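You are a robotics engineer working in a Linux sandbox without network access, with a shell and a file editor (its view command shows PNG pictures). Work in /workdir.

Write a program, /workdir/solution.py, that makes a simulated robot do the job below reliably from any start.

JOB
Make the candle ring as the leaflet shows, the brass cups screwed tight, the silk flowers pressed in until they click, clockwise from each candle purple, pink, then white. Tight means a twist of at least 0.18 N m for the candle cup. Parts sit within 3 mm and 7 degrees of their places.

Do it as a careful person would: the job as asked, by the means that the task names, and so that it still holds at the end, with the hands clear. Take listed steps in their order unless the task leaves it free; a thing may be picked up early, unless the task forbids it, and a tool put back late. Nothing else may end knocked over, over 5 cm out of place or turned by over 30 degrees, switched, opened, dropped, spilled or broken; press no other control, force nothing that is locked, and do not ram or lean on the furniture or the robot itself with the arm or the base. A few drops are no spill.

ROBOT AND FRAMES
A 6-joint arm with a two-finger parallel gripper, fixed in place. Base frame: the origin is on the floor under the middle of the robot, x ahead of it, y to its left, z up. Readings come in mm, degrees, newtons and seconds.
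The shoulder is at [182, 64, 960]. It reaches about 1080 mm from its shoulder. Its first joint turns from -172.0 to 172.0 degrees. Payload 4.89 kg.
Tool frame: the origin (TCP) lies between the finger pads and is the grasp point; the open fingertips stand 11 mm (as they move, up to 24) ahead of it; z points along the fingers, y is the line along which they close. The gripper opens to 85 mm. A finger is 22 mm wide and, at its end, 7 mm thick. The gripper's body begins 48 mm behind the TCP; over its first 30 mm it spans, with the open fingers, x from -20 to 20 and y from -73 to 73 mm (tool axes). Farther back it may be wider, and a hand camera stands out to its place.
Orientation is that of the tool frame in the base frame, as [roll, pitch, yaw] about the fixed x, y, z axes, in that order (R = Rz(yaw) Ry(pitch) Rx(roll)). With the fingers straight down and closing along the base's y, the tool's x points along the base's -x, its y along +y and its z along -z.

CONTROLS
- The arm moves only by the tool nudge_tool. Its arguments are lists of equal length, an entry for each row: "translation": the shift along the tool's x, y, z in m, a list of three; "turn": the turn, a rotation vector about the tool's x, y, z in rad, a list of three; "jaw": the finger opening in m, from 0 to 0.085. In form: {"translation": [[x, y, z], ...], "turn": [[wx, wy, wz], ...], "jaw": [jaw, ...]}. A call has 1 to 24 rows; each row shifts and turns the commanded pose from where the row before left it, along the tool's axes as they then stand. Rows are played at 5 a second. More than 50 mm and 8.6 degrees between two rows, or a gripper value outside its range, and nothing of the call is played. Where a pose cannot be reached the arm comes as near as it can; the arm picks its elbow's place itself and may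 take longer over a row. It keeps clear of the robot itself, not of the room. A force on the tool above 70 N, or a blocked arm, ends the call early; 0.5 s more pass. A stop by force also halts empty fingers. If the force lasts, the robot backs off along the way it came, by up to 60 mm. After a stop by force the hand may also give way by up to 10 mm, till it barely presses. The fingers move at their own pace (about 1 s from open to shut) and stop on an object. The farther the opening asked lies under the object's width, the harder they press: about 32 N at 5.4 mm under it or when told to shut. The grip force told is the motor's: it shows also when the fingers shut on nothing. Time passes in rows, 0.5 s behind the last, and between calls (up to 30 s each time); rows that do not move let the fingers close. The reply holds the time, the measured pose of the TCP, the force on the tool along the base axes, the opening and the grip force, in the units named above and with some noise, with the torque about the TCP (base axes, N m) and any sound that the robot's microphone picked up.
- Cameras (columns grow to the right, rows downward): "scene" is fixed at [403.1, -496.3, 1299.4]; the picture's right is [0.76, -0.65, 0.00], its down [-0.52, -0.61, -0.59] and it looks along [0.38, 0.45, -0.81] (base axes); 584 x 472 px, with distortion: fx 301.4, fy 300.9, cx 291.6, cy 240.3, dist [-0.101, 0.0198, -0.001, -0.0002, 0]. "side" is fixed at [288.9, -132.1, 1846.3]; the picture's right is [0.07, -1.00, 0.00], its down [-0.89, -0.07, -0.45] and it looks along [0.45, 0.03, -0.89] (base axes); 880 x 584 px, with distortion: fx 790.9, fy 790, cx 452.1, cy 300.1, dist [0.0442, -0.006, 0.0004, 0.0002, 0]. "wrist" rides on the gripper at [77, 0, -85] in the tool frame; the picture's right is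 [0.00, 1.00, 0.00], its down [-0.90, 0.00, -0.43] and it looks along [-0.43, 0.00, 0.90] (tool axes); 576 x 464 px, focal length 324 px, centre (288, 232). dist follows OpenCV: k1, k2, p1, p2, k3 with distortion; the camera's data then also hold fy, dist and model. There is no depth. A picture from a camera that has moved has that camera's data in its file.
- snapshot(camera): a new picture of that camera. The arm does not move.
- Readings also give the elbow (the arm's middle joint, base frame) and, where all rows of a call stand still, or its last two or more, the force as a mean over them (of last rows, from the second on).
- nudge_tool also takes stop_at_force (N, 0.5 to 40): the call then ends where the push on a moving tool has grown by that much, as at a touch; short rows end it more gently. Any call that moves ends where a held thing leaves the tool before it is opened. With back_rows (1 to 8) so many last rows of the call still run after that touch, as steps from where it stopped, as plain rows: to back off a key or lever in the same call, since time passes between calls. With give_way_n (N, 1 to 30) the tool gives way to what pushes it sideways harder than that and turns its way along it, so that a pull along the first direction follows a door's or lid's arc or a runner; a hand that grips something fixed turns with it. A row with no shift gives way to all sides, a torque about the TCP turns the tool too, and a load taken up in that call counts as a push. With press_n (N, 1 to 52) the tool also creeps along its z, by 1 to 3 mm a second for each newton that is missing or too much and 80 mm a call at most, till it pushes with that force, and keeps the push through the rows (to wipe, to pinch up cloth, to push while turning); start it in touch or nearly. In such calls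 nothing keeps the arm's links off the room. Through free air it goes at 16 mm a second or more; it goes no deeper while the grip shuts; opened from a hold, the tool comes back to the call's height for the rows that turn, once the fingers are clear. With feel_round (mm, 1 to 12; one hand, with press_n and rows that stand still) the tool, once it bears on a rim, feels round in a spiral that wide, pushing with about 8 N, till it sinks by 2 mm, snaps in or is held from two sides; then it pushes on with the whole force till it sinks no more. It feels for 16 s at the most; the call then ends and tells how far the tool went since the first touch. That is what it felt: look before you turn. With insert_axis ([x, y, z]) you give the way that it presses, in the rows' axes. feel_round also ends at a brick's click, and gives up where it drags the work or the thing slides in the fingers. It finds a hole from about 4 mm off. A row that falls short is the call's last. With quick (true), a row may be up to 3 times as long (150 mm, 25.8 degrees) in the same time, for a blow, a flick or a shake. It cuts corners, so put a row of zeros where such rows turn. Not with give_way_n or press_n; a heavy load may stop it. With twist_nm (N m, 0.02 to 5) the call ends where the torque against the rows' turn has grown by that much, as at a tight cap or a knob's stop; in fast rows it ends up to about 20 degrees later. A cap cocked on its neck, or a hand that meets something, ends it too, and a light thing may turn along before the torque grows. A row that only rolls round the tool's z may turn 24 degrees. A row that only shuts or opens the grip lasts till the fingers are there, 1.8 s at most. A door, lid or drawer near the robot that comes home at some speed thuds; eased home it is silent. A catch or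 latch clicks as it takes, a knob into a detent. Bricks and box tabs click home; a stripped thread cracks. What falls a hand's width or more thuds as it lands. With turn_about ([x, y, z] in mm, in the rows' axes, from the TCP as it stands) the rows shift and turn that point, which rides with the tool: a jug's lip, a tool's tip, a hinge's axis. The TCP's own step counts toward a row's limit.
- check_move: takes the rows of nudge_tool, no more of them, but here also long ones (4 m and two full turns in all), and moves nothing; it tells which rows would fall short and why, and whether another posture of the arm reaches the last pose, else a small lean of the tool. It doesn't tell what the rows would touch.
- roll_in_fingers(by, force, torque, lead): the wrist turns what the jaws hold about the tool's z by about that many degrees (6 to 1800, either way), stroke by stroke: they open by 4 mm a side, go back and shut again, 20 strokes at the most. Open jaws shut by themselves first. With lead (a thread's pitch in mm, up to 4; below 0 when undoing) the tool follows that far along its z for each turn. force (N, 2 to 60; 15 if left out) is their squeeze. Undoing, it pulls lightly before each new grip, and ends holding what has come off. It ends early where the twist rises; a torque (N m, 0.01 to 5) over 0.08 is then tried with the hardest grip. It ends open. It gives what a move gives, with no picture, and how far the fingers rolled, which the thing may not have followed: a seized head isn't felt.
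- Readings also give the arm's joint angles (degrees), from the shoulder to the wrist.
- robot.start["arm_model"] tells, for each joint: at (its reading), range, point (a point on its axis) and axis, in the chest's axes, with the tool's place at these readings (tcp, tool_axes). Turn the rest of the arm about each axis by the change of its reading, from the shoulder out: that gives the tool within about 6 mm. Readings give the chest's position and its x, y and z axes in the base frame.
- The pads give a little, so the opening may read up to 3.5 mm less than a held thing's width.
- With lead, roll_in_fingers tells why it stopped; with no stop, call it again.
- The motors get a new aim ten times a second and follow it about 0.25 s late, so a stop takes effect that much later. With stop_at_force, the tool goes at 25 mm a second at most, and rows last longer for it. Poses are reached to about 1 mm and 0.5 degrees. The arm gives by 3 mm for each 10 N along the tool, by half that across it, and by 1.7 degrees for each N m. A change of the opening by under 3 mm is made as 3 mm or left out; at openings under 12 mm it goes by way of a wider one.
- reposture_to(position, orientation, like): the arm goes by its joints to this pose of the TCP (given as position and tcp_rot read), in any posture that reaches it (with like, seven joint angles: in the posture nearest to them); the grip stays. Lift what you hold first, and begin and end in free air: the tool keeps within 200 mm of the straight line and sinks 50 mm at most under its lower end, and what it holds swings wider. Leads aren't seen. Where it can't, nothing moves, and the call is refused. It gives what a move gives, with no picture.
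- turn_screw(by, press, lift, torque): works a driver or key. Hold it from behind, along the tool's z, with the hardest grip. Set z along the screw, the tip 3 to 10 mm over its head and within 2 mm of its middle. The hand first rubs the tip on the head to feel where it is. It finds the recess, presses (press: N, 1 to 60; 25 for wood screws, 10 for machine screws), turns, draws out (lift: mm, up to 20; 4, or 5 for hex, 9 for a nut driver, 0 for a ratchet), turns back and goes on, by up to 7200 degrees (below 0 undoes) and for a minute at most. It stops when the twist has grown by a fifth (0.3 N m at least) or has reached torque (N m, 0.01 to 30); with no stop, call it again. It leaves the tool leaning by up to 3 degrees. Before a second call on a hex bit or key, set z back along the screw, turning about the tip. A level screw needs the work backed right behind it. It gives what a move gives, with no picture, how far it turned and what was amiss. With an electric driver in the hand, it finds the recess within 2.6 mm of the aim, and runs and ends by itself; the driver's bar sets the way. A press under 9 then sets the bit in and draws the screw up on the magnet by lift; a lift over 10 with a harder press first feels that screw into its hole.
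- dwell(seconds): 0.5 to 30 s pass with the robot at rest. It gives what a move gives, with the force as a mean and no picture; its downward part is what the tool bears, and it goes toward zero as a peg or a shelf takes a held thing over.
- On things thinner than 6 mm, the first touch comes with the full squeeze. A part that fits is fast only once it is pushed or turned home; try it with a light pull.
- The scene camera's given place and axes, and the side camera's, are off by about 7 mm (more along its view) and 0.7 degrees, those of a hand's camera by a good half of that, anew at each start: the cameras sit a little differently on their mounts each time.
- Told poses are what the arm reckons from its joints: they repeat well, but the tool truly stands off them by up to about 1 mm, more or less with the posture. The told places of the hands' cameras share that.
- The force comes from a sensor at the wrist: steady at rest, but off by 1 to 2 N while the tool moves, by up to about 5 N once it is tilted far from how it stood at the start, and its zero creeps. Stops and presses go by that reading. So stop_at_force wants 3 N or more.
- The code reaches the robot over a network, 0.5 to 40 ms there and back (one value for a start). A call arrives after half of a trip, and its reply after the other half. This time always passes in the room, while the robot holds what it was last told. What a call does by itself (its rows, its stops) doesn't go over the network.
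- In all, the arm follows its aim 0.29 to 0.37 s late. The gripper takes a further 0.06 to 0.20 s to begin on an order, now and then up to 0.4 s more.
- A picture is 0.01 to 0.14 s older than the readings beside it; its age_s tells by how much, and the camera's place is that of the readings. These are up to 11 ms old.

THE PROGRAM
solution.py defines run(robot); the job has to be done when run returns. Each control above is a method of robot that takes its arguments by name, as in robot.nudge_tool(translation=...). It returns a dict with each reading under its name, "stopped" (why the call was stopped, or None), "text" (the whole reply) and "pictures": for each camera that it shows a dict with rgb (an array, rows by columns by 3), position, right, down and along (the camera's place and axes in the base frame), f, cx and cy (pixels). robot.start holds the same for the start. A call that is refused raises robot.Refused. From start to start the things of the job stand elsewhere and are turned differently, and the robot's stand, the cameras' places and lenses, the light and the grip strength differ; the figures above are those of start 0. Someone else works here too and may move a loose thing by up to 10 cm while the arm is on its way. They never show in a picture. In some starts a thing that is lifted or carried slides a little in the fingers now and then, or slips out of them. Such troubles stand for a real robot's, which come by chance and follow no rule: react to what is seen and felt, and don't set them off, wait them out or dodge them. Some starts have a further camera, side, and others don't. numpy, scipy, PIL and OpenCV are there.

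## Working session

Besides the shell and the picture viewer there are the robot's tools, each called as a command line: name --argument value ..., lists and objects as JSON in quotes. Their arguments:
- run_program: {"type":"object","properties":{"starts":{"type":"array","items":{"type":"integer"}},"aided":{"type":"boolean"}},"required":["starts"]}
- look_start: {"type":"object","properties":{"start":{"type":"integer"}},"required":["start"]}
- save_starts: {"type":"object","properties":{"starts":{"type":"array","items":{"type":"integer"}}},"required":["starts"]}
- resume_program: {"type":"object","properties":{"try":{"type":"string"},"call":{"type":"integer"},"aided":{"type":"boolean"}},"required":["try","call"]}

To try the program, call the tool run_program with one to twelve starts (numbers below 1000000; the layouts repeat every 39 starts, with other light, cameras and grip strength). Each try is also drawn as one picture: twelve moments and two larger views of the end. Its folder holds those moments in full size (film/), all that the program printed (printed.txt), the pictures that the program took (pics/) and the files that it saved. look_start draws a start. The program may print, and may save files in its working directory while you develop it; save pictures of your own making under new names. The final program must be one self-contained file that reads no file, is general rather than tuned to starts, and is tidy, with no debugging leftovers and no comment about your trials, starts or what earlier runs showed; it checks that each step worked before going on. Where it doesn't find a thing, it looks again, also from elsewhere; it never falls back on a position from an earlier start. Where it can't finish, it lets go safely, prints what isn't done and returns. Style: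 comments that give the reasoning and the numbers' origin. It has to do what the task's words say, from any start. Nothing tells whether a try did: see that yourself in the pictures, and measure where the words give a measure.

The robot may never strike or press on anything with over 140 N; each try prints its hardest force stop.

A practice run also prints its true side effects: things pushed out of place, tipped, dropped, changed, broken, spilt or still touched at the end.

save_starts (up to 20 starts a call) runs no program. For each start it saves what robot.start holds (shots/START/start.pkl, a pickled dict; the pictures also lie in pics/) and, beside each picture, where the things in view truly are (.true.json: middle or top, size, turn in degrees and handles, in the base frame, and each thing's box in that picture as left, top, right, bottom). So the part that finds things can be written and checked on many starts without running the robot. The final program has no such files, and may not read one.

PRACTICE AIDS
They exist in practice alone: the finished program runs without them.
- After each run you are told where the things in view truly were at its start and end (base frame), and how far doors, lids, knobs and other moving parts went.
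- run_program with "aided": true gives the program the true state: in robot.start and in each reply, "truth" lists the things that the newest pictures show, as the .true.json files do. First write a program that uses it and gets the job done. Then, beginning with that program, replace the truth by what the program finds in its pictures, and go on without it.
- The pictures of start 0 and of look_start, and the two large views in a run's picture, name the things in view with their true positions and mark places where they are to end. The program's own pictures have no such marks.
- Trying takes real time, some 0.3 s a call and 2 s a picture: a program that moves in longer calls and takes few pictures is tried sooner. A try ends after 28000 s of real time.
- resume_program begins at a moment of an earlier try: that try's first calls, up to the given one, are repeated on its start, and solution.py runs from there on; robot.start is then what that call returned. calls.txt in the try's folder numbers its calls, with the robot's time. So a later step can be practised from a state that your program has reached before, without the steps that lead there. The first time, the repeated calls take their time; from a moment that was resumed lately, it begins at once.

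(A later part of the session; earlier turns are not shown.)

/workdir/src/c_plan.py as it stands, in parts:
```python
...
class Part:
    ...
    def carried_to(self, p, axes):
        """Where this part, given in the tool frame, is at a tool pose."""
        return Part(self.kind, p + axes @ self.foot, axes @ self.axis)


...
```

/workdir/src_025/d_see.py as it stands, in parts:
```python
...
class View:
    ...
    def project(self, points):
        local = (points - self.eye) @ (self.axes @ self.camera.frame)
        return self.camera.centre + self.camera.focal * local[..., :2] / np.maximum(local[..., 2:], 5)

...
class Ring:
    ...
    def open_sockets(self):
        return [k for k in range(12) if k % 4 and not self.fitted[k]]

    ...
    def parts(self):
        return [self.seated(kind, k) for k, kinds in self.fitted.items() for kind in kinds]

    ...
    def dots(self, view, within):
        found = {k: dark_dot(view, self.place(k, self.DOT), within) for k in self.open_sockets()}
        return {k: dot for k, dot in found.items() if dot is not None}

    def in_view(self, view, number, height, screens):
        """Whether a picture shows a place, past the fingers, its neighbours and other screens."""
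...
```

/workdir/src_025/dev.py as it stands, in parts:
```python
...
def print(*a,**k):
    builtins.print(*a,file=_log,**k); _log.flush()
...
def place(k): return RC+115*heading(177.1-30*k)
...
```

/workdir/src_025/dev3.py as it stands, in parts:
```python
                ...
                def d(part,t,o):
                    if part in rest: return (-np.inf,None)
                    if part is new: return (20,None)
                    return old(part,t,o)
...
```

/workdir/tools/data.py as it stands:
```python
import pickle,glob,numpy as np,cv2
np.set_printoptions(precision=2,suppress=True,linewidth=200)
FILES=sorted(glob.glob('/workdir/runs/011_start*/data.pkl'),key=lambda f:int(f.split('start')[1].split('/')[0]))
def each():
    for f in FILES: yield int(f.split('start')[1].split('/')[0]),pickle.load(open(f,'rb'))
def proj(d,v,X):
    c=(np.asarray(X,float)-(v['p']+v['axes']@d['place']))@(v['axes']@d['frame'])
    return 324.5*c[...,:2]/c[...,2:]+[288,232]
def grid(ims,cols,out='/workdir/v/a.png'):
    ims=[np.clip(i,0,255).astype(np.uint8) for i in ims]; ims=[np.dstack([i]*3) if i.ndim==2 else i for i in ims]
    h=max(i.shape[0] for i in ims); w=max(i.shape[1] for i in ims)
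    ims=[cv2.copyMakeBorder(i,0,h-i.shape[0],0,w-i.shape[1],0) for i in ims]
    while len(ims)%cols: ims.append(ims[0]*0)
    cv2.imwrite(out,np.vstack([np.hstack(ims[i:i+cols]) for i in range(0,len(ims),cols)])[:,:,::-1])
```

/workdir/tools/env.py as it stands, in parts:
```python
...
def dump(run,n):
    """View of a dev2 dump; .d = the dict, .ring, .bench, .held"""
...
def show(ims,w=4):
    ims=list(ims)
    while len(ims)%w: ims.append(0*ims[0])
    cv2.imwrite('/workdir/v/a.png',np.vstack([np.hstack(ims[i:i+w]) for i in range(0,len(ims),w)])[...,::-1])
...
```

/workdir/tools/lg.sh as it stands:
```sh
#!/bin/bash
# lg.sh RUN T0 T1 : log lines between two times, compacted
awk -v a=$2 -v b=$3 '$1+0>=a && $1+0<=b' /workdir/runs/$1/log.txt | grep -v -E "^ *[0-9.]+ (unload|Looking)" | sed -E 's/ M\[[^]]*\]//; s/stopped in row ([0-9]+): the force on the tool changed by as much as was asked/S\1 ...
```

run_program --starts '[1015,1018,1019,1020,1024,1045,1046,1047]' --aided true

```text
start 1015: the program ran to its end; ended at 1001 s after 542 calls; force stops 0; side effects: none; picture: runs/027_start1015/film.png
truly, at the start (base frame, mm): moss ring middle [736.0, -116.0, 761.0], turned -91.0 degrees; leaf collar middle [607.0, 103.0, 746.0], turned -90.0 degrees; dinner candle middle [796.0, 277.0, 811.0], turned -86.0 degrees; leaf collar middle [697.0, 274.0, 746.0], turned -70.0 degrees; dinner candle middle [801.0, 198.0, 811.0], turned -86.0 degrees; leaf collar middle [724.0, 390.0, 746.0], turned -5.0 degrees; dinner candle middle [806.0, 118.0, 811.0], turned -86.0 degrees; candle cup middle [899.0, 116.0, 754.0], turned 124.0 degrees; candle cup middle [884.0, 286.0, 754.0], turned -170.0 degrees; candle cup middle [726.0, 184.0, 754.0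], turned 151.0 degrees; silk chrysanthemum middle [622.0, -322.0, 767.0], turned -90.0 degrees; silk chrysanthemum middle [942.0, -406.0, 761.0], turned -98.0 degrees; silk chrysanthemum middle [929.0, -535.0, 761.0], turned -164.0 degrees; silk rose middle [622.0, -406.0, 777.0], turned -90.0 degrees; silk rose middle [607.0, -597.0, 771.0], turned 30.0 degrees; silk rose middle [851.0, -369.0, 771.0], turned 60.0 degrees
truly, at the end (base frame, mm): moss ring middle [734.0, -116.0, 761.0], turned -91.0 degrees; leaf collar middle [607.0, 103.0, 746.0], turned -90.0 degrees; dinner candle middle [796.0, 277.0, 811.0], turned -86.0 degrees; leaf collar middle [697.0, 274.0, 746.0], turned -70.0 degrees; dinner candle middle [801.0, 198.0, 811.0], turned -86.0 degrees; leaf collar middle [724.0, 390.0, 746.0], turned -5.0 degrees; dinner candle middle [806.0, 118.0, 811.0], turned -86.0 degrees; candle cup middle [899.0, 116.0, 754.0], turned 124.0 degrees; candle cup middle [884.0, 286.0, 754.0], turned -170.0 degrees; candle cup middle [726.0, 184.0, 754.0], turned 151.0 degrees; silk chrysanthemum middle [736.0, -1.0, 785.0], turned -86.0 degrees; silk chrysanthemum middle [832.0, -177.0, 785.0], turned -152.0 degrees; silk chrysanthemum middle [632.0, -171.0, 785.0], turned -38.0 degrees; silk rose middle [789.0, -218.0, 795.0], turned -55.0 degrees; silk rose middle [617.0, -115.0, 795.0], turned -178.0 degrees; silk rose middle [792.0, -20.0, 795.0], turned -177.0 degrees
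Looking again: the fingers did not close on the pink.
Looking again: a move was cut short: forced drop.
Looking again: a move was cut short: forced drop.
Looking again: a move was cut short: forced drop.
The candle test is over

start 1018: the program ran to its end; ended at 1189 s after 660 calls; force stops 0; side effects: none; picture: runs/027_start1018/film.png
truly, at the start (base frame, mm): moss ring middle [722.0, -57.0, 761.0], turned -90.0 degrees; leaf collar middle [573.0, 166.0, 746.0], turned -93.0 degrees; dinner candle middle [738.0, 331.0, 811.0], turned -92.0 degrees; leaf collar middle [610.0, 269.0, 746.0], turned -86.0 degrees; dinner candle middle [735.0, 251.0, 811.0], turned -92.0 degrees; leaf collar middle [613.0, 451.0, 746.0], turned 152.0 degrees; dinner candle middle [732.0, 171.0, 811.0], turned -92.0 degrees; candle cup middle [860.0, 142.0, 754.0], turned 79.0 degrees; candle cup middle [568.0, 353.0, 754.0], turned -177.0 degrees; candle cup middle [943.0, 185.0, 754.0], turned -60.0 degrees; silk chrysanthemum middle [550.0, -265.0, 767.0], turned -92.0 degrees; silk chrysanthemum middle [629.0, -350.0, 767.0], turned -92.0 degrees; silk chrysanthemum middle [640.0, -508.0, 761.0], turned -94.0 degrees; silk rose middle [547.0, -348.0, 777.0], turned -92.0 degrees; silk rose middle [551.0, -561.0, 771.0], turned -91.0 degrees; silk rose middle [714.0, -272.0, 777.0], turned -92.0 degrees
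truly, at the end (base frame, mm): moss ring middle [719.0, -57.0, 761.0], turned -89.0 degrees; leaf collar middle [573.0, 166.0, 746.0], turned -93.0 degrees; dinner candle middle [738.0, 331.0, 811.0], turned -92.0 degrees; leaf collar middle [610.0, 269.0, 746.0], turned -86.0 degrees; dinner candle middle [735.0, 251.0, 811.0], turned -92.0 degrees; leaf collar middle [613.0, 451.0, 746.0], turned 152.0 degrees; dinner candle middle [732.0, 171.0, 811.0], turned -92.0 degrees; candle cup middle [860.0, 142.0, 754.0], turned 79.0 degrees; candle cup middle [568.0, 353.0, 754.0], turned -177.0 degrees; candle cup middle [943.0, 185.0, 754.0], turned -60.0 degrees; silk chrysanthemum middle [716.0, 59.0, 785.0], turned -51.0 degrees; silk chrysanthemum middle [619.0, -116.0, 785.0], turned -6.0 degrees; silk chrysanthemum middle [819.0, -113.0, 785.0], turned -119.0 degrees; silk rose middle [778.0, -157.0, 795.0], turned -103.0 degrees; silk rose middle [774.0, 45.0, 795.0], turned 11.0 degrees; silk rose middle [603.0, -61.0, 795.0], turned -130.0 degrees
Looking again: a move was cut short: forced drop.
Looking again: the pink is not in the fingers as meant.
Looking again: a move was cut short: forced drop.
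Looking again: a move was cut short: forced drop.
Looking again: a move was cut short: forced drop.
Looking again: the white is not in the fingers as meant.
The candle test is over

start 1019: the program ran to its end; ended at 981 s after 575 calls; force stops 0; side effects: none; picture: runs/027_start1019/film.png
truly, at the start (base frame, mm): moss ring middle [657.0, -110.0, 761.0], turned -91.0 degrees; leaf collar middle [598.0, 117.0, 746.0], turned -84.0 degrees; dinner candle middle [684.0, 298.0, 811.0], turned -90.0 degrees; leaf collar middle [505.0, 286.0, 746.0], turned -23.0 degrees; dinner candle middle [684.0, 218.0, 811.0], turned -90.0 degrees; leaf collar middle [561.0, 420.0, 746.0], turned -50.0 degrees; dinner candle middle [684.0, 138.0, 811.0], turned -90.0 degrees; candle cup middle [881.0, 228.0, 754.0], turned 134.0 degrees; candle cup middle [597.0, 207.0, 754.0], turned -154.0 degrees; candle cup middle [685.0, 405.0, 754.0], turned 94.0 degrees; silk chrysanthemum middle [521.0, -323.0, 767.0], turned -90.0 degrees; silk chrysanthemum middle [530.0, -600.0, 761.0], turned 179.0 degrees; silk chrysanthemum middle [685.0, -487.0, 767.0], turned -90.0 degrees; silk rose middle [522.0, -406.0, 777.0], turned -90.0 degrees; silk rose middle [604.0, -488.0, 777.0], turned -90.0 degrees; silk rose middle [686.0, -324.0, 777.0], turned -90.0 degrees
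truly, at the end (base frame, mm): moss ring middle [655.0, -110.0, 761.0], turned -91.0 degrees; leaf collar middle [598.0, 117.0, 746.0], turned -84.0 degrees; dinner candle middle [684.0, 298.0, 811.0], turned -90.0 degrees; leaf collar middle [505.0, 286.0, 746.0], turned -23.0 degrees; dinner candle middle [684.0, 218.0, 811.0], turned -90.0 degrees; leaf collar middle [561.0, 420.0, 746.0], turned -50.0 degrees; dinner candle middle [684.0, 138.0, 811.0], turned -90.0 degrees; candle cup middle [881.0, 228.0, 754.0], turned 134.0 degrees; candle cup middle [597.0, 207.0, 754.0], turned -154.0 degrees; candle cup middle [685.0, 405.0, 754.0], turned 94.0 degrees; silk chrysanthemum middle [553.0, -166.0, 785.0], turned 35.0 degrees; silk chrysanthemum middle [753.0, -167.0, 785.0], turned -40.0 degrees; silk chrysanthemum middle [656.0, 5.0, 785.0], turned -136.0 degrees; silk rose middle [714.0, -11.0, 795.0], turned -62.0 degrees; silk rose middle [540.0, -110.0, 795.0], turned -89.0 degrees; silk rose middle [711.0, -211.0, 795.0], turned -118.0 degrees
Looking again: a move was cut short: forced drop.
Looking again: a move was cut short: forced drop.
Looking again: a move was cut short: forced drop.
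The candle test is over

start 1020: the program ran to its end; ended at 641 s after 386 calls; force stops 0; side effects: cr carnation0 on the floor; picture: runs/027_start1020/film.png
truly, at the start (base frame, mm): moss ring middle [659.0, -102.0, 761.0], turned -91.0 degrees; leaf collar middle [544.0, 103.0, 746.0], turned -94.0 degrees; dinner candle middle [692.0, 292.0, 811.0], turned -89.0 degrees; leaf collar middle [521.0, 240.0, 746.0], turned -91.0 degrees; dinner candle middle [692.0, 212.0, 811.0], turned -89.0 degrees; leaf collar middle [609.0, 391.0, 746.0], turned 145.0 degrees; dinner candle middle [693.0, 132.0, 811.0], turned -89.0 degrees; candle cup middle [812.0, 245.0, 754.0], turned 79.0 degrees; candle cup middle [620.0, 106.0, 754.0], turned -118.0 degrees; candle cup middle [622.0, 212.0, 754.0], turned -114.0 degrees; silk chrysanthemum middle [522.0, -322.0, 767.0], turned -90.0 degrees; silk chrysanthemum middle [782.0, -350.0, 761.0], turned 97.0 degrees; silk chrysanthemum middle [686.0, -486.0, 767.0], turned -90.0 degrees; silk rose middle [522.0, -406.0, 777.0], turned -90.0 degrees; silk rose middle [789.0, -526.0, 771.0], turned 84.0 degrees; silk rose middle [840.0, -433.0, 771.0], turned 94.0 degrees
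truly, at the end (base frame, mm): moss ring middle [473.0, -426.0, 773.0], turned -122.0 degrees; leaf collar middle [544.0, 103.0, 746.0], turned -94.0 degrees; dinner candle middle [692.0, 292.0, 811.0], turned -89.0 degrees; leaf collar middle [521.0, 240.0, 746.0], turned -91.0 degrees; dinner candle middle [692.0, 212.0, 811.0], turned -89.0 degrees; leaf collar middle [609.0, 391.0, 746.0], turned 145.0 degrees; dinner candle middle [693.0, 132.0, 811.0], turned -89.0 degrees; candle cup middle [812.0, 245.0, 754.0], turned 79.0 degrees; candle cup middle [620.0, 106.0, 754.0], turned -118.0 degrees; candle cup middle [622.0, 212.0, 754.0], turned -114.0 degrees; silk chrysanthemum middle [510.0, -530.0, 814.0], turned 165.0 degrees; silk chrysanthemum middle [692.0, -281.0, 760.0], turned 109.0 degrees; silk chrysanthemum middle [356.0, -419.0, 751.0], turned 63.0 degrees; silk rose middle [451.0, -541.0, 801.0], turned 154.0 degrees; silk rose middle [553.0, -375.0, 842.0], turned 114.0 degrees; silk rose middle [370.0, -361.0, 768.0], turned 64.0 degrees
Looking again: a move was cut short: forced drop.
Looking again: a move was cut short: None.
Looking again: the ring's places are not in sight.
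Looking again: the ring is not in sight.
Looking again: the ring's places are not in sight.
Looking again: the ring is not in sight.
Looking again: the ring's places are not in sight.
Looking again: the ring is not in sight.
Looking again: the ring's places are not in sight.
Looking again: the ring is not in sight.
Looking again: a move was cut short: forced drop.
Stopped: a step failed 10 times.
Not fitted: purple at place 9, white at place 3, white at place 7, white at place 11, candle at place 0, candle at place 4, candle at place 8

start 1024: the program ran to its end; ended at 839 s after 473 calls; force stops 0; side effects: none; picture: runs/027_start1024/film.png
truly, at the start (base frame, mm): moss ring middle [704.0, -100.0, 761.0], turned -90.0 degrees; leaf collar middle [602.0, 134.0, 746.0], turned -86.0 degrees; dinner candle middle [724.0, 316.0, 811.0], turned -82.0 degrees; leaf collar middle [625.0, 241.0, 746.0], turned -41.0 degrees; dinner candle middle [736.0, 237.0, 811.0], turned -82.0 degrees; leaf collar middle [630.0, 394.0, 746.0], turned -72.0 degrees; dinner candle middle [747.0, 158.0, 811.0], turned -82.0 degrees; candle cup middle [804.0, 387.0, 754.0], turned -40.0 degrees; candle cup middle [858.0, 237.0, 754.0], turned 129.0 degrees; candle cup middle [523.0, 347.0, 754.0], turned 162.0 degrees; silk chrysanthemum middle [533.0, -314.0, 761.0], turned -44.0 degrees; silk chrysanthemum middle [654.0, -395.0, 767.0], turned -90.0 degrees; silk chrysanthemum middle [870.0, -309.0, 761.0], turned 96.0 degrees; silk rose middle [782.0, -563.0, 771.0], turned 81.0 degrees; silk rose middle [665.0, -578.0, 771.0], turned -101.0 degrees; silk rose middle [834.0, -435.0, 771.0], turned -25.0 degrees
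truly, at the end (base frame, mm): moss ring middle [701.0, -100.0, 761.0], turned -91.0 degrees; leaf collar middle [597.0, 134.0, 746.0], turned -91.0 degrees; dinner candle middle [724.0, 316.0, 811.0], turned -82.0 degrees; leaf collar middle [625.0, 241.0, 746.0], turned -41.0 degrees; dinner candle middle [736.0, 237.0, 811.0], turned -82.0 degrees; leaf collar middle [630.0, 394.0, 746.0], turned -72.0 degrees; dinner candle middle [747.0, 158.0, 811.0], turned -82.0 degrees; candle cup middle [804.0, 387.0, 754.0], turned -40.0 degrees; candle cup middle [858.0, 237.0, 754.0], turned 129.0 degrees; candle cup middle [523.0, 347.0, 754.0], turned 162.0 degrees; silk chrysanthemum middle [800.0, -160.0, 785.0], turned -144.0 degrees; silk chrysanthemum middle [702.0, 15.0, 785.0], turned -93.0 degrees; silk chrysanthemum middle [600.0, -158.0, 785.0], turned -179.0 degrees; silk rose middle [757.0, -2.0, 795.0], turned 146.0 degrees; silk rose middle [757.0, -200.0, 795.0], turned -30.0 degrees; silk rose middle [585.0, -98.0, 795.0], turned 26.0 degrees
Looking again: a move was cut short: forced drop.
Looking again: a move was cut short: forced drop.
Looking again: a move was cut short: forced drop.
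The candle test is over

start 1045: the program ran to its end; ended at 1541 s after 835 calls; force stops 0; side effects: none; picture: runs/027_start1045/film.png
truly, at the start (base frame, mm): moss ring middle [610.0, -2.0, 761.0], turned -89.0 degrees; leaf collar middle [465.0, 207.0, 746.0], turned -94.0 degrees; dinner candle middle [643.0, 390.0, 811.0], turned -90.0 degrees; leaf collar middle [553.0, 321.0, 746.0], turned 20.0 degrees; dinner candle middle [643.0, 310.0, 811.0], turned -90.0 degrees; leaf collar middle [577.0, 507.0, 746.0], turned -53.0 degrees; dinner candle middle [643.0, 230.0, 811.0], turned -90.0 degrees; candle cup middle [709.0, 264.0, 754.0], turned -71.0 degrees; candle cup middle [730.0, 422.0, 754.0], turned -115.0 degrees; candle cup middle [574.0, 195.0, 754.0], turned 4.0 degrees; silk chrysanthemum middle [472.0, -222.0, 767.0], turned -90.0 degrees; silk chrysanthemum middle [554.0, -304.0, 767.0], turned -90.0 degrees; silk chrysanthemum middle [437.0, -501.0, 761.0], turned 167.0 degrees; silk rose middle [430.0, -310.0, 771.0], turned -175.0 degrees; silk rose middle [570.0, -481.0, 771.0], turned 3.0 degrees; silk rose middle [636.0, -224.0, 777.0], turned -90.0 degrees
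truly, at the end (base frame, mm): moss ring middle [610.0, -3.0, 761.0], turned -89.0 degrees; leaf collar middle [465.0, 207.0, 746.0], turned -94.0 degrees; dinner candle middle [643.0, 390.0, 811.0], turned -90.0 degrees; leaf collar middle [553.0, 321.0, 746.0], turned 20.0 degrees; dinner candle middle [643.0, 310.0, 811.0], turned -90.0 degrees; leaf collar middle [577.0, 507.0, 746.0], turned -53.0 degrees; dinner candle middle [643.0, 230.0, 811.0], turned -90.0 degrees; candle cup middle [712.0, 265.0, 754.0], turned -24.0 degrees; candle cup middle [730.0, 422.0, 754.0], turned -115.0 degrees; candle cup middle [574.0, 195.0, 754.0], turned 4.0 degrees; silk chrysanthemum middle [729.0, -323.0, 754.0], turned 77.0 degrees; silk chrysanthemum middle [510.0, -62.0, 785.0], turned 27.0 degrees; silk chrysanthemum middle [710.0, -60.0, 785.0], turned 137.0 degrees; silk rose middle [670.0, -101.0, 795.0], turned -34.0 degrees; silk rose middle [493.0, -4.0, 795.0], turned 78.0 degrees; silk rose middle [664.0, 99.0, 795.0], turned 77.0 degrees
Looking again: the pink did not go into its place.
Looking again: the pink did not go into its place.
Looking again: a move was cut short: forced drop.
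Looking again: the purple did not go into its place.
Looking again: no purple was found.
Looking again: the purple did not go into its place.
Looking again: no purple was found.
Looking again: no purple was found.
Looking again: no purple was found.
Looking again: no purple was found.
Looking again: no purple was found.
Looking again: no purple was found.
Looking again: no purple was found.
Looking again: no purple was found.
Stopped: a step failed 10 times.
Not fitted: purple at place 9, white at place 3, white at place 7, white at place 11, candle at place 0, candle at place 4, candle at place 8

start 1046: the program ran to its end; ended at 1450 s after 814 calls; force stops 0; side effects: none; picture: runs/027_start1046/film.png
truly, at the start (base frame, mm): moss ring middle [654.0, -100.0, 761.0], turned -90.0 degrees; leaf collar middle [550.0, 111.0, 746.0], turned -93.0 degrees; dinner candle middle [693.0, 290.0, 811.0], turned -90.0 degrees; leaf collar middle [505.0, 218.0, 746.0], turned -99.0 degrees; dinner candle middle [693.0, 210.0, 811.0], turned -90.0 degrees; leaf collar middle [600.0, 403.0, 746.0], turned -85.0 degrees; dinner candle middle [693.0, 130.0, 811.0], turned -90.0 degrees; candle cup middle [796.0, 206.0, 754.0], turned -96.0 degrees; candle cup middle [607.0, 215.0, 754.0], turned -61.0 degrees; candle cup middle [490.0, 292.0, 754.0], turned 174.0 degrees; silk chrysanthemum middle [518.0, -307.0, 767.0], turned -90.0 degrees; silk chrysanthemum middle [837.0, -353.0, 761.0], turned 11.0 degrees; silk chrysanthemum middle [780.0, -617.0, 761.0], turned -117.0 degrees; silk rose middle [471.0, -424.0, 771.0], turned -98.0 degrees; silk rose middle [606.0, -511.0, 771.0], turned 71.0 degrees; silk rose middle [682.0, -308.0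, 777.0], turned -90.0 degrees
truly, at the end (base frame, mm): moss ring middle [652.0, -103.0, 761.0], turned -90.0 degrees; leaf collar middle [550.0, 111.0, 746.0], turned -93.0 degrees; dinner candle middle [693.0, 290.0, 811.0], turned -90.0 degrees; leaf collar middle [505.0, 218.0, 746.0], turned -99.0 degrees; dinner candle middle [693.0, 210.0, 811.0], turned -90.0 degrees; leaf collar middle [600.0, 403.0, 746.0], turned -85.0 degrees; dinner candle middle [693.0, 130.0, 811.0], turned -90.0 degrees; candle cup middle [796.0, 206.0, 754.0], turned -96.0 degrees; candle cup middle [607.0, 215.0, 754.0], turned -61.0 degrees; candle cup middle [490.0, 292.0, 754.0], turned 174.0 degrees; silk chrysanthemum middle [551.0, -161.0, 785.0], turned 26.0 degrees; silk chrysanthemum middle [751.0, -161.0, 785.0], turned -99.0 degrees; silk chrysanthemum middle [652.0, 12.0, 785.0], turned -60.0 degrees; silk rose middle [710.0, -204.0, 795.0], turned -66.0 degrees; silk rose middle [710.0, -3.0, 795.0], turned 0.0 degrees; silk rose middle [537.0, -102.0, 795.0], turned 21.0 degrees
Looking again: a move was cut short: forced drop.
Looking again: a move was cut short: stopped in row 1: the held thing left the tool; the commanded pose is now the measured one.
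Looking again: a move was cut short: forced drop.
Looking again: a move was cut short: forced drop.
Looking again: no purple was found.
Looking again: no purple was found.
Looking again: no purple was found.
Looking again: no purple was found.
Looking again: a move was cut short: forced drop.
Looking again: a move was cut short: forced drop.
Looking again: a move was cut short: forced drop.
The candle test is over

start 1047: the program ran to its end; ended at 1015 s after 605 calls; force stops 0; side effects: none; picture: runs/027_start1047/film.png
truly, at the start (base frame, mm): moss ring middle [604.0, 0.0, 761.0], turned -90.0 degrees; leaf collar middle [480.0, 225.0, 746.0], turned -116.0 degrees; dinner candle middle [655.0, 391.0, 811.0], turned -94.0 degrees; leaf collar middle [484.0, 341.0, 746.0], turned -89.0 degrees; dinner candle middle [649.0, 311.0, 811.0], turned -94.0 degrees; leaf collar middle [491.0, 447.0, 746.0], turned 31.0 degrees; dinner candle middle [644.0, 231.0, 811.0], turned -94.0 degrees; candle cup middle [576.0, 343.0, 754.0], turned 112.0 degrees; candle cup middle [738.0, 379.0, 754.0], turned 123.0 degrees; candle cup middle [795.0, 212.0, 754.0], turned -116.0 degrees; silk chrysanthemum middle [457.0, -219.0, 767.0], turned -89.0 degrees; silk chrysanthemum middle [540.0, -300.0, 767.0], turned -89.0 degrees; silk chrysanthemum middle [815.0, -359.0, 761.0], turned -157.0 degrees; silk rose middle [458.0, -303.0, 777.0], turned -89.0 degrees; silk rose middle [456.0, -463.0, 771.0], turned -83.0 degrees; silk rose middle [717.0, -313.0, 771.0], turned -61.0 degrees
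truly, at the end (base frame, mm): moss ring middle [601.0, 0.0, 761.0], turned -91.0 degrees; leaf collar middle [480.0, 225.0, 746.0], turned -116.0 degrees; dinner candle middle [655.0, 391.0, 811.0], turned -94.0 degrees; leaf collar middle [484.0, 341.0, 746.0], turned -89.0 degrees; dinner candle middle [649.0, 311.0, 811.0], turned -94.0 degrees; leaf collar middle [491.0, 447.0, 746.0], turned 31.0 degrees; dinner candle middle [644.0, 231.0, 811.0], turned -94.0 degrees; candle cup middle [576.0, 343.0, 754.0], turned 112.0 degrees; candle cup middle [738.0, 379.0, 754.0], turned 123.0 degrees; candle cup middle [795.0, 212.0, 754.0], turned -116.0 degrees; silk chrysanthemum middle [600.0, 114.0, 785.0], turned 74.0 degrees; silk chrysanthemum middle [499.0, -56.0, 785.0], turned -15.0 degrees; silk chrysanthemum middle [698.0, -59.0, 785.0], turned 47.0 degrees; silk rose middle [657.0, -100.0, 795.0], turned 2.0 degrees; silk rose middle [657.0, 99.0, 795.0], turned 87.0 degrees; silk rose middle [486.0, 1.0, 795.0], turned -40.0 degrees
Looking again: a move was cut short: forced drop.
Looking again: a move was cut short: forced drop.
Looking again: a move was cut short: forced drop.
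Looking again: a move was cut short: forced drop.
Looking again: a move was cut short: forced drop.
Looking again: a move was cut short: forced drop.
The candle test is over
```

```bash
cd /workdir; grep -n "Looking" runs/027_start1020/log.txt | head -4; T=$(grep "cut short: None" runs/027_start1020/log.txt | grep Looking | head -1 | awk '{print int($1)}'); tools/lg.sh 027_start1020 $((T-75)) $((T+25)) 330 | grep -v survey
```

```text
59: 242.0 Looking again: a move was cut short: forced drop.
98: 389.6 Looking again: a move was cut short: None.
104: 412.5 Looking again: the ring's places are not in sight.
107: 433.5 Looking again: the ring is not in sight.
 317.4 touch ([ -0. -0. -27.] 3.50 1.50) -> True [ 756.3 -156.6 803.1] F[0.3, 0.3, 0.6] w54.5 ['S18'] 
 319.1 reply [ 756.8 -156.5 801.5] F[1.7, -0.1, 2.6] w54.5 ['went: [0.3, 0.0, -0.6]', 'heard: snap', 'stopped in row 2: it sank and bears again, or is held from two sides']
 319.1 feel_for_hole (3 18) [ 756.8 -156.5 801.5] F[1.7, -0.1, 2.6] w54.5 ['went: [0.3, 0.0, -0.6]', 'heard: snap', 'stopped in row 2: it sank and bears again, or is held from two sides'] 
 319.1 insert (1 0) -> True 
 323.2 fit_part (purple 1) 
 331.2 fit (purple [ 684.82 -485.54 774.7 ] (V44 V45)) -> ([0.76 0.75] <purple [ 685.3 -487.5 745.7] t0.0 y0>) 
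 331.2 inspect (<purple [ 684.8 -485.5 745.7] t0.0 y0>) -> <purple [ 685.3 -487.5 745.7] t0.0 y0> V45 
 337.4 recentre (<purple [ 685.3 -487.5 745.7] t0.0 y0> (V46)) -> ([0.54] <purple [ 684.1 -489.5 745.7] t0.0 y0>) 
 344.2 pick (<purple [ 685.3 -487.5 745.7] t0.0 y0> <G sl30 w52>) w54.8 held <purple [14.1 -0.1 35.4] t150.2 y179> 
 347.8 track (V47 <purple [653.4 -97.4 929.1] t54.8 y-74>) -> True [ 656.1 -102. ] -0.43 
 347.8 gauge () -> 1.96 V47 held [13.6 1.8 35.6] ax [-31. 1. -48.2] 
 353.3 hover (<purple [ 556. -158.8 763.7] t0.0 y0> 46.00 ) -> <S 34.5 [ 556.1 -167. 800.9] z[ 0.1 0.5 -0.8]> 
 353.3 track (V48 <purple [ 556.5 -158.4 809.1] t0.2 y-114>) -> True [ 655.8 -101.9] -0.55 
 357.6 touch ([ -0. -0. -27.] 3.50 1.50) -> True [ 556.3 -164.5 812.5] F[0.7, -0.8, 0.3] w54.5 ['S11'] 
 362.9 reply [ 556.1 -164.2 799.9] F[-1.4, 1.0, 2.9] w54.5 ['went: [-1.0, 1.1, -1.7]', 'heard: snap', 'stopped in row 2: it sank and bears again, or is held from two sides']
 362.9 feel_for_hole (3 18) [ 556.1 -164.2 799.9] F[-1.4, 1.0, 2.9] w54.5 ['went: [-1.0, 1.1, -1.7]', 'heard: snap', 'stopped in row 2: it sank and bears again, or is held from two sides'] 
 362.9 insert (5 0) -> True 
 367.8 fit_part (purple 5) 
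 374.8 fit (purple [ 672.32 -278.04 757.87] (V49 V50)) -> ([0.68 0.74] <purple [ 674.8 -295.9 780.7] t142.0 y93>) 
 374.8 inspect (<purple [ 674.8 -295.7 780.7] t142.0 y98>) -> <purple [ 674.8 -295.9 780.7] t142.0 y93> V50 
 374.8 regrasp (<purple [ 674.8 -295.9 780.7] t142.0 y93> <purple [656.9 13.1 763.7] t0.0 y0> ([ 775.79 -331.89 739.7 ] [ 655.79 -106.89 739.7 ] [775.79 88.11 739.7 ] [595.79 298.11 739.7 ]) ) -> (<G sl-120 w13> <purple [571.9 284.3 752.3] t72.0 y30>) [5.5s]
 389.6 SHORT from q [-20.9 35.3 85.5 117.8 122.6 -2.3] to q [-27.2 32. 99.2 144.7 111.3 57.5] wanted (array([-28.2, 34.6, 100. , 146.4, 108.7, 56.9]), np.True_) [ 673.1 -264.4 831.1] rows 13 [ 676.1 -264.6 867.9] F[-7.9, 5.9, 63.9] w44.4 [] clock: 389.6 | position: [676.1, -264.6, 867.9] | tcp_rot: [179.4, 25.1, 92.6] | ft_force
 389.6 ! pick (<purple [ 674.8 -295.9 780.7] t142.0 y93> <G sl-120 w13>) a move was cut short: None
 389.6 ! fit_part (purple 9) a move was cut short: None
 391.7 SHORT from q [-27.2 32. 99.2 144.7 111.3 57.5] to q [-27.4 30.2 99.5 141.6 108.9 58.8] wanted (array([-26.2, 27.6, 98.3, 139.2, 111.5, 58.6]), np.True_) [ 675.2 -251.9 910.1] rows 5 [ 672.5 -254.4 873.8] F[-0.2, 0.4, -9.9] w44.1 [] clock: 391.7 | position: [672.5, -254.4, 873.8] | tcp_rot: [179.2, 22.2, 91.7] | ft_force: 
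 391.7 recover () 
 397.5 reply [ 509.6 -541.1 1128.7] F[0.2, -0.1, 0.0] w85.3 ['heard: thud, thud, thud, thud']
 412.5 track (V53) -> False [ 456.8 -427.9] -40.55 
 412.5 ! follow (V53) the ring's places are not in sight
```

```bash
cd /workdir && cat > /tmp/a.py <<'E'
exec(open('/workdir/tools/env.py').read())
v=dump('027_start1020',50); print(v.p,v.axes[:,2],[(p.kind,((p.middle-v.p)@v.axes).round()) for p in v.ring.parts()])
show([v.rgb],1)
E
python /tmp/a.py; tools/lg.sh 027_start1045 60 330 170 | grep -v -E "survey|inspect|hover|reply|recentre" | head -70
```

```text
[ 716.3 -199.1  819.7] [-0.38 -0.66 -0.65] [('purple', array([-55., -14., -23.])), ('pink', array([-8.,  2., 13.])), ('purple', array([  9., 159.,  52.])), ('pink', array([ -8., 201.,  11.])), ('pink', array([-120.,  100., -120.]))]
 86.4 set_up () ring [606.6 -1.8 739. ] 2.71 mount [ 70.1 2.1 -80.2] [25.5s]
 104.5 fit (pink [ 429.11 -311.78 781. ] (V20 V21)) -> ([0.83 0.75] <pink [ 429.1 -308.8 739. ] t0.0 y0>) 
 117.9 pick (<pink [ 429.1 -308.8 739. ] t0.0 y0> <G sl30 w52>) w53.6 held <pink [21.4 -0.2 45.7] t149.8 y179> 
 122.9 track (V23 <pink [604.3 -5.4 928.3] t50.3 y120>) -> True [606.2 -3. ] 2.78 
 122.9 gauge () -> 2.71 V23 held [19.2 1.1 46.7] ax [-29.8 1. -48.9] 
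 125.8 track (V24 <pink [ 669.2 -100.2 809.5] t0.3 y170>) -> True [603.7 -3.5] 3.14 
 134.3 touch ([ -0. -0. -27.] 3.50 1.50) -> True [ 672.1 -103.7 825.3] F[-1.1, 1.5, 1.1] w53.6 ['S10'] 
 137.0 feel_for_hole (3 18) [ 670.5 -103.6 813.3] F[-2.8, 2.6, 2.9] w53.6 ['went: [-1.8, 0.3, -11.6]', 'heard: snap', 'stopped in row 2: it sank and bears again, or is he
 137.0 insert (2 0) -> True 
 140.9 fit_part (pink 2) 
 148.0 fit (pink [ 636.61 -225.78 787. ] (V25 V26)) -> ([0.81 0.83] <pink [ 634.1 -222.8 745. ] t0.0 y0>) 
 167.8 pick (<pink [ 634.1 -222.8 745. ] t0.0 y0> <G sl30 w52>) w51.2 held <pink [20.8 0.1 45.6] t149.9 y-180> 
 171.7 track (V28 <pink [601.1 -8.6 929.6] t50.0 y90>) -> True [605.7 -2.5] 3.02 
 171.7 gauge () -> 2.63 V28 held [18.6 1.2 46.6] ax [-29.1 0.7 -49.4] 
 174.5 track (V29 <pink [491.5 -8.6 809.2] t0.2 y131>) -> False [605.7 -2.5] 3.02 
 174.5 insert (6 0) -> False 
 178.2 track (V30 <pink [609.5 -8.2 928.1] t50.3 y136>) -> True [606.7 -3. ] 2.91 
 178.2 gauge () -> 0.26 V30 held [18.4 1.2 46.7] ax [-29.1 0.3 -49.4] 
 186.0 touch ([ -0. -0. -48.] 3 2.00) -> True [ 741.3 -346.8 788.8] F[0.6, 1.5, 2.3] w51.2 ['S18'] 
 186.8 feel_length () 
 190.4 track (V31 <pink [605.6 -11. 930.5] t50.1 y90>) -> True [605.9 -2.8] 2.79 
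 190.4 gauge () -> 0.46 V31 held [18.7 0.8 46.7] ax [-29.1 1. -49.4] 
 193.2 track (V32 <pink [491.6 -8.6 809.1] t0.4 y110>) -> False [605.9 -2.8] 2.79 
 193.2 insert (6 0) -> False 
 196.7 track (V33 <pink [607.6 -9.8 928.4] t50.2 y121>) -> True [606. -3.3] 2.88 
 196.7 gauge () -> 0.26 V33 held [19. 0.8 46.6] ax [-29.7 1.1 -49. ] 
 199.7 track (V34 <pink [492.4 -9.3 808.7] t0.2 y172>) -> False [606. -3.3] 2.88 
 199.7 insert (6 -4.50) -> False 
 203.1 track (V35 <pink [610.2 -7.9 929. ] t51.1 y151>) -> True [607.1 -3.3] 2.89 
 203.1 gauge () -> 0.26 V35 held [18.7 0.8 46.7] ax [-29.7 1.1 -49. ] 
 205.9 track (V36 <pink [492.6 -9.6 808. ] t0.2 y85>) -> False [607.1 -3.3] 2.89 
 205.9 insert (6 4.50) -> False 
 205.9 ! fit_part (pink 6) the pink did not go into its place
 218.1 touch ([ -0. -0. -48.] 3 2.00) -> True [610.1 -6.9 771.3] F[-0.1, -1.7, -1.9] w51.2 ['S18'] 
 221.5 recover () 
 241.9 track (V39) -> True [605.3 -0.2] 2.88 
 241.9 follow (V39) 
 288.0 fit (pink [ 570.83 -480.23 781. ] (V51 V52)) -> ([0.7 0.78] <pink [ 568.8 -480.7 739. ] t0.0 y0>) 
 308.8 pick (<pink [ 568.8 -480.7 739. ] t0.0 y0> <G sl30 w52>) w50.4 held <pink [20.9 -0.1 46.8] t150.0 y180> 
 312.6 track (V54 <pink [606.1 5. 928.4] t50.0 y-60>) -> True [608.4 -1.5] 2.91 
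 312.6 gauge () -> 3.21 V54 held [18.1 -0.8 48. ] ax [-27.3 0.1 -50.4] 
 315.2 track (V55 <pink [494.2 -7.5 808.1] t0.2 y129>) -> True [606.7 -0.3] 2.39 
 323.6 touch ([ -0. -0. -27.] 3.50 1.50) -> True [487.5 0.9 828.1] F[0.9, -2.3, -1.6] w50.4 ['S10'] 
 329.3 feel_for_hole (3 18) [490.3 1. 813.9] F[1.1, -1.7, -1.3] w50.4 ['went: [2.6, -0.1, -14.1]', 'heard: snap', 'stopped in row 2: it sank and bears again, or is held f
 329.3 insert (6 0) -> True 
```

```bash
cd /workdir && cat > /tmp/a.py <<'E'
exec(open('/workdir/tools/env.py').read())
ims=[]
for n in (23,24,29,55):
    v=dump('027_start1045',n); r=v.ring; im=v.rgb.copy(); car=v.held.carried_to(v.p,v.axes)
    exp=[k for k in r.open_sockets() if r.in_view(v,k,r.DOT,[car])]; d=r.dots(v,5.0)
    print(n,r.centre,r.yaw,'exp',exp,{k:(x-r.place(k,r.DOT))[:2].round(1).tolist() for k,x in d.items()},'eye',v.eye)
    for k in range(12):
        px=v.project(r.place(k,r.DOT)); cv2.circle(im,tuple(px.round().astype(int).tolist()),9,(0,255,255) if k in exp else (255,0,0),1)
    ims.append(cv2.resize(im,None,fx=1.5,fy=1.5,interpolation=cv2.INTER_CUBIC))
show(ims,2)
E
python /tmp/a.py && echo ok
```

```text
23 [606.61  -1.78 739.  ] 2.7080718299252564 exp [1, 2, 3, 5, 11] {1: [-0.1, -0.9], 2: [-0.1, -1.2], 3: [-0.4, -1.4], 5: [-0.9, -1.4], 11: [-0.4, -1.1]} eye [ 603.56   -8.66 1063.3 ]
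24 [606.19  -3.   739.  ] 2.7783039766078246 exp [1, 2, 3, 11] {1: [-1.6, 1.4], 2: [-2.1, -0.1], 3: [-2.1, -0.4], 10: [4.6, 0.3], 11: [-2.6, -2.9]} eye [ 744.49 -179.11  891.86]
29 [605.67  -2.46 739.  ] 3.016713759324055 exp [5, 6, 7] {} eye [ 435.28 -101.43  892.49]
55 [608.41  -1.47 739.  ] 2.9109341219712874 exp [5, 6, 7] {5: [-1.9, 0.6], 6: [-1.6, 2.1], 7: [-1.4, 2.9]} eye [431.22  79.36 895.56]
ok
```

View /workdir/v/a.png

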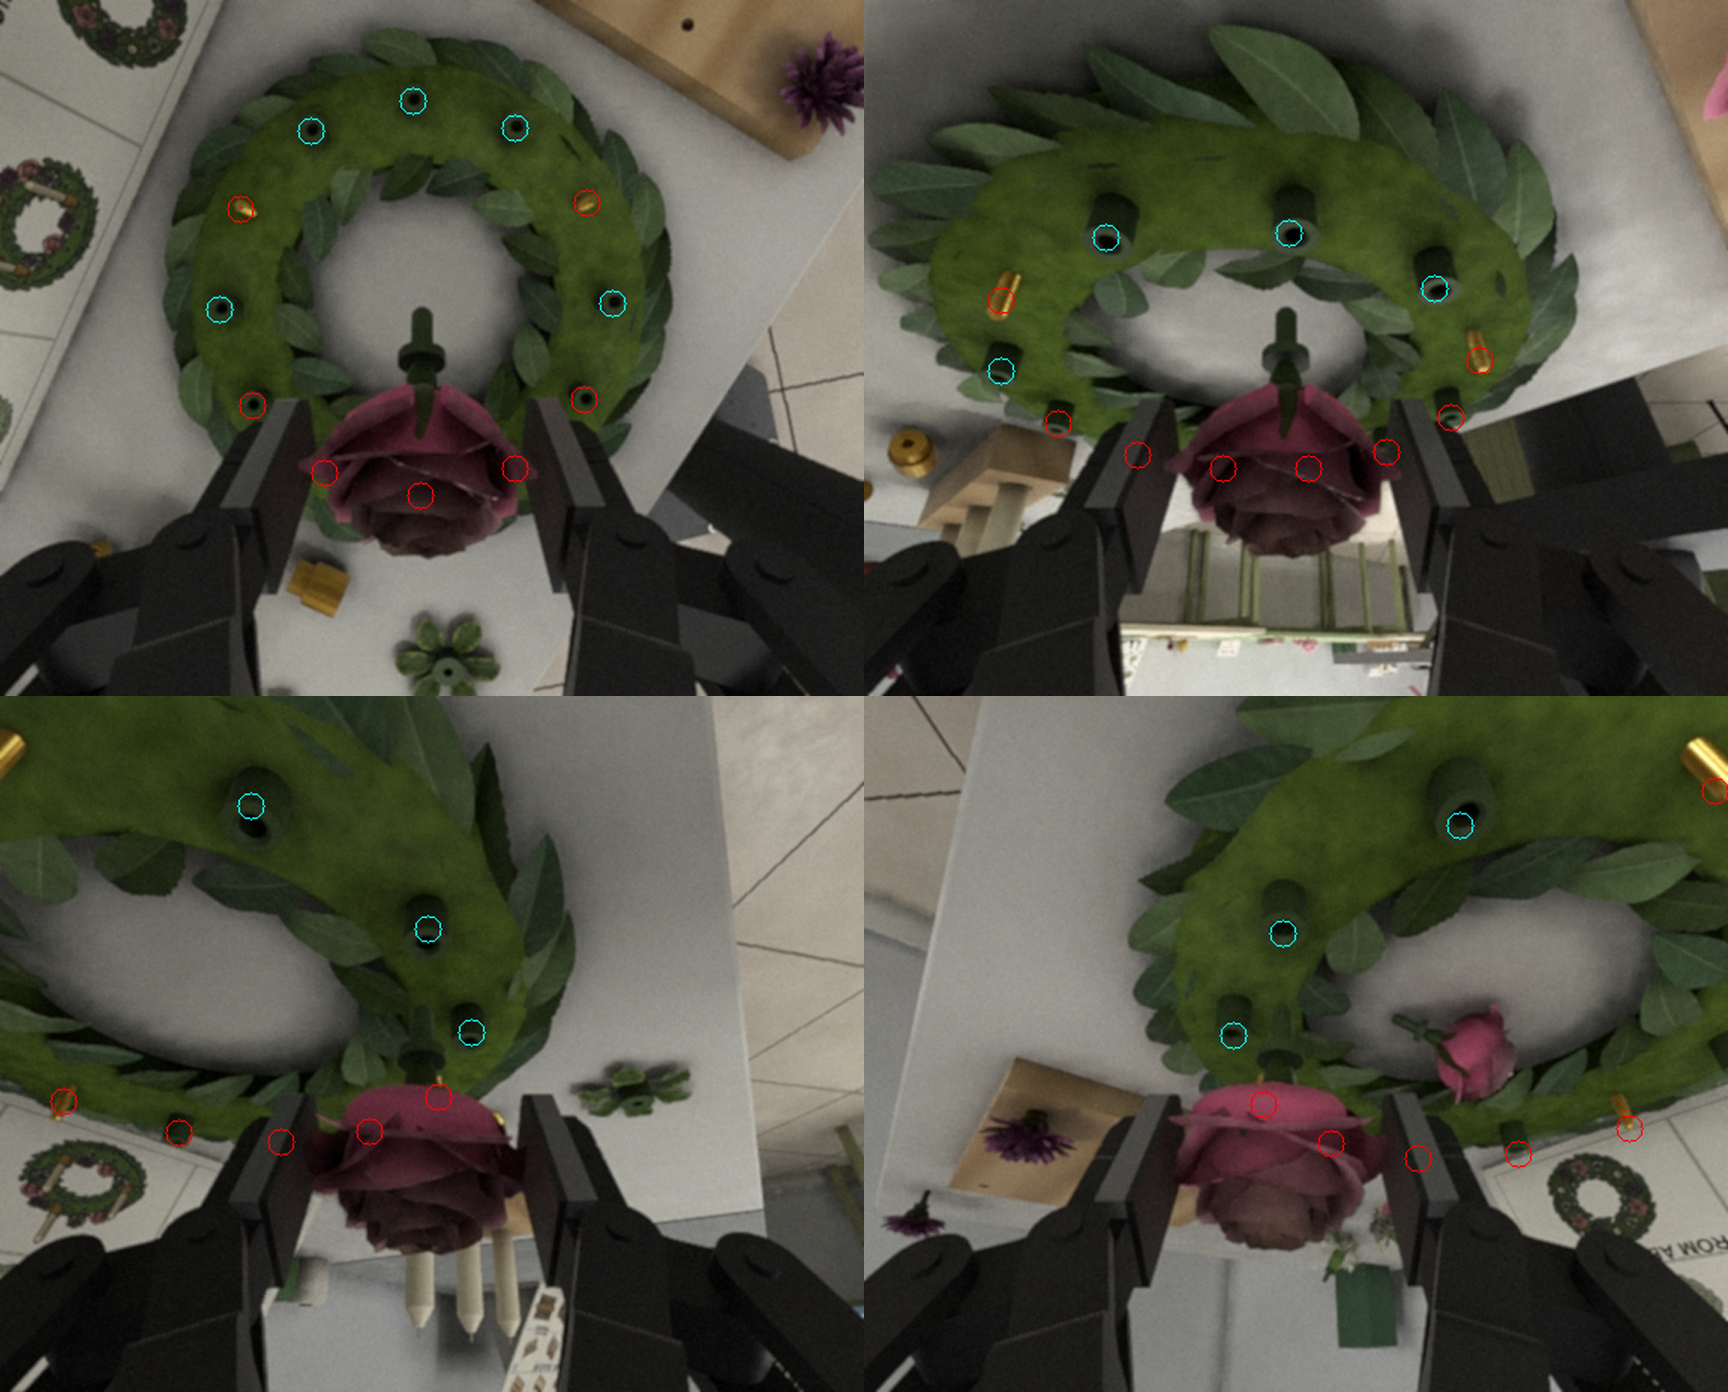

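```bash
cd /workdir && grep -h set_up runs/02[47]_start1045/log.txt | cut -c1-120; cat > /tmp/a.py <<'E'
exec(open('/workdir/tools/env.py').read())
import glob
for run in ('024_start1045','027_start1045'):
    vs=[dump(run,n) for n in range(1,24)]
    close=[v for v in vs if 'set_up' in v.d['by'] and 'look_at' in v.d['by']]
    after=vs[close[-1].n+1]
    print(run,[v.n for v in close],'told',close[0].camera.place,'cal',after.camera.place,Rotation.from_matrix(close[0].camera.frame.T@after.camera.frame).as_rotvec(degrees=True),'level',after.ring.centre)
    for v in close:
        v.camera=after.camera; r=after.ring; d=r.dots(v,5.5)
        print('  ',v.n,'eye',(v.eye-r.centre).round(),len(d),[(k,)+tuple((x-r.place(k,r.DOT))[:2].round(1).tolist()) for k,x in d.items()])
E
python /tmp/a.py
```

```text
  61.2 set_up () -> None ring [606.7  -1.8 738.9] 1.53 mount [ 69.6   3.  -79.7] [15.0s]
  86.4 set_up () -> None ring [606.6  -1.8 739. ] 2.71 mount [ 70.1   2.1 -80.2] [25.5s]
024_start1045 [9, 10, 11, 12] told [ 77.4    0.43 -84.8 ] cal [ 69.65   3.01 -79.71] [-0.47  0.43 -0.56] level [606.7   -1.84 738.9 ]
   9 eye [-95. -12. 309.] 9 [(1, -0.1, 0.1), (2, -0.1, 0.3), (3, -0.1, 0.1), (5, -0.1, 0.1), (6, 0.1, 0.4), (7, -0.1, 0.6), (9, 0.4, 0.6), (10, 0.1, 0.6), (11, -0.4, 0.4)]
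   10 eye [ 13.  36. 274.] 9 [(1, -0.4, 0.1), (2, -0.1, -0.2), (3, -0.1, -0.2), (5, -0.4, -0.4), (6, -0.4, -0.1), (7, -0.1, 0.1), (9, 0.4, -0.2), (10, 0.4, -0.4), (11, -0.1, -0.4)]
   11 eye [ 36. -46. 315.] 9 [(1, 0.1, 0.1), (2, 0.1, 0.1), (3, 0.1, -0.2), (5, 0.1, -0.1), (6, -0.1, 0.1), (7, -0.1, 0.4), (9, 0.1, 0.6), (10, 0.1, 0.4), (11, 0.4, 0.4)]
   12 eye [ 17. -61. 274.] 8 [(2, 0.6, -0.7), (3, 0.6, -0.4), (5, 0.4, -0.1), (6, 0.4, -0.1), (7, 0.1, 0.6), (9, 1.1, 1.3), (10, 1.4, 0.9), (11, 1.6, 0.1)]
027_start1045 [9, 10, 11, 12] told [ 77.4    0.43 -84.8 ] cal [ 70.13   2.11 -80.19] [-0.47  0.76 -1.78] level [606.61  -1.78 739.  ]
   9 eye [-96. -13. 309.] 9 [(1, -0.1, 0.4), (2, -0.1, -0.2), (3, 0.1, -0.2), (5, -0.1, 0.1), (6, -0.1, 0.4), (7, -0.4, 0.6), (9, -0.1, 0.6), (10, -0.4, 0.6), (11, -0.4, 0.6)]
   10 eye [ 13.  34. 274.] 9 [(1, -0.6, 0.1), (2, -0.4, -0.2), (3, -0.4, -0.4), (5, -1.1, -0.9), (6, -1.4, -0.6), (7, -0.9, 0.1), (9, 0.1, 0.1), (10, 0.1, -0.2), (11, -0.1, -0.1)]
   11 eye [ 37. -46. 315.] 9 [(1, 0.4, 0.1), (2, 0.1, 0.1), (3, 0.1, -0.4), (5, -0.1, -0.4), (6, -0.1, -0.1), (7, -0.4, 0.1), (9, -0.1, 0.8), (10, 0.1, 0.8), (11, 0.4, 0.9)]
   12 eye [ 16. -63. 275.] 8 [(2, 0.4, -0.4), (3, 0.1, -0.2), (5, -0.1, -0.1), (6, 0.1, 0.1), (7, -0.4, 1.1), (9, 0.4, 2.3), (10, 1.1, 1.8), (11, 1.6, 1.4)]
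```

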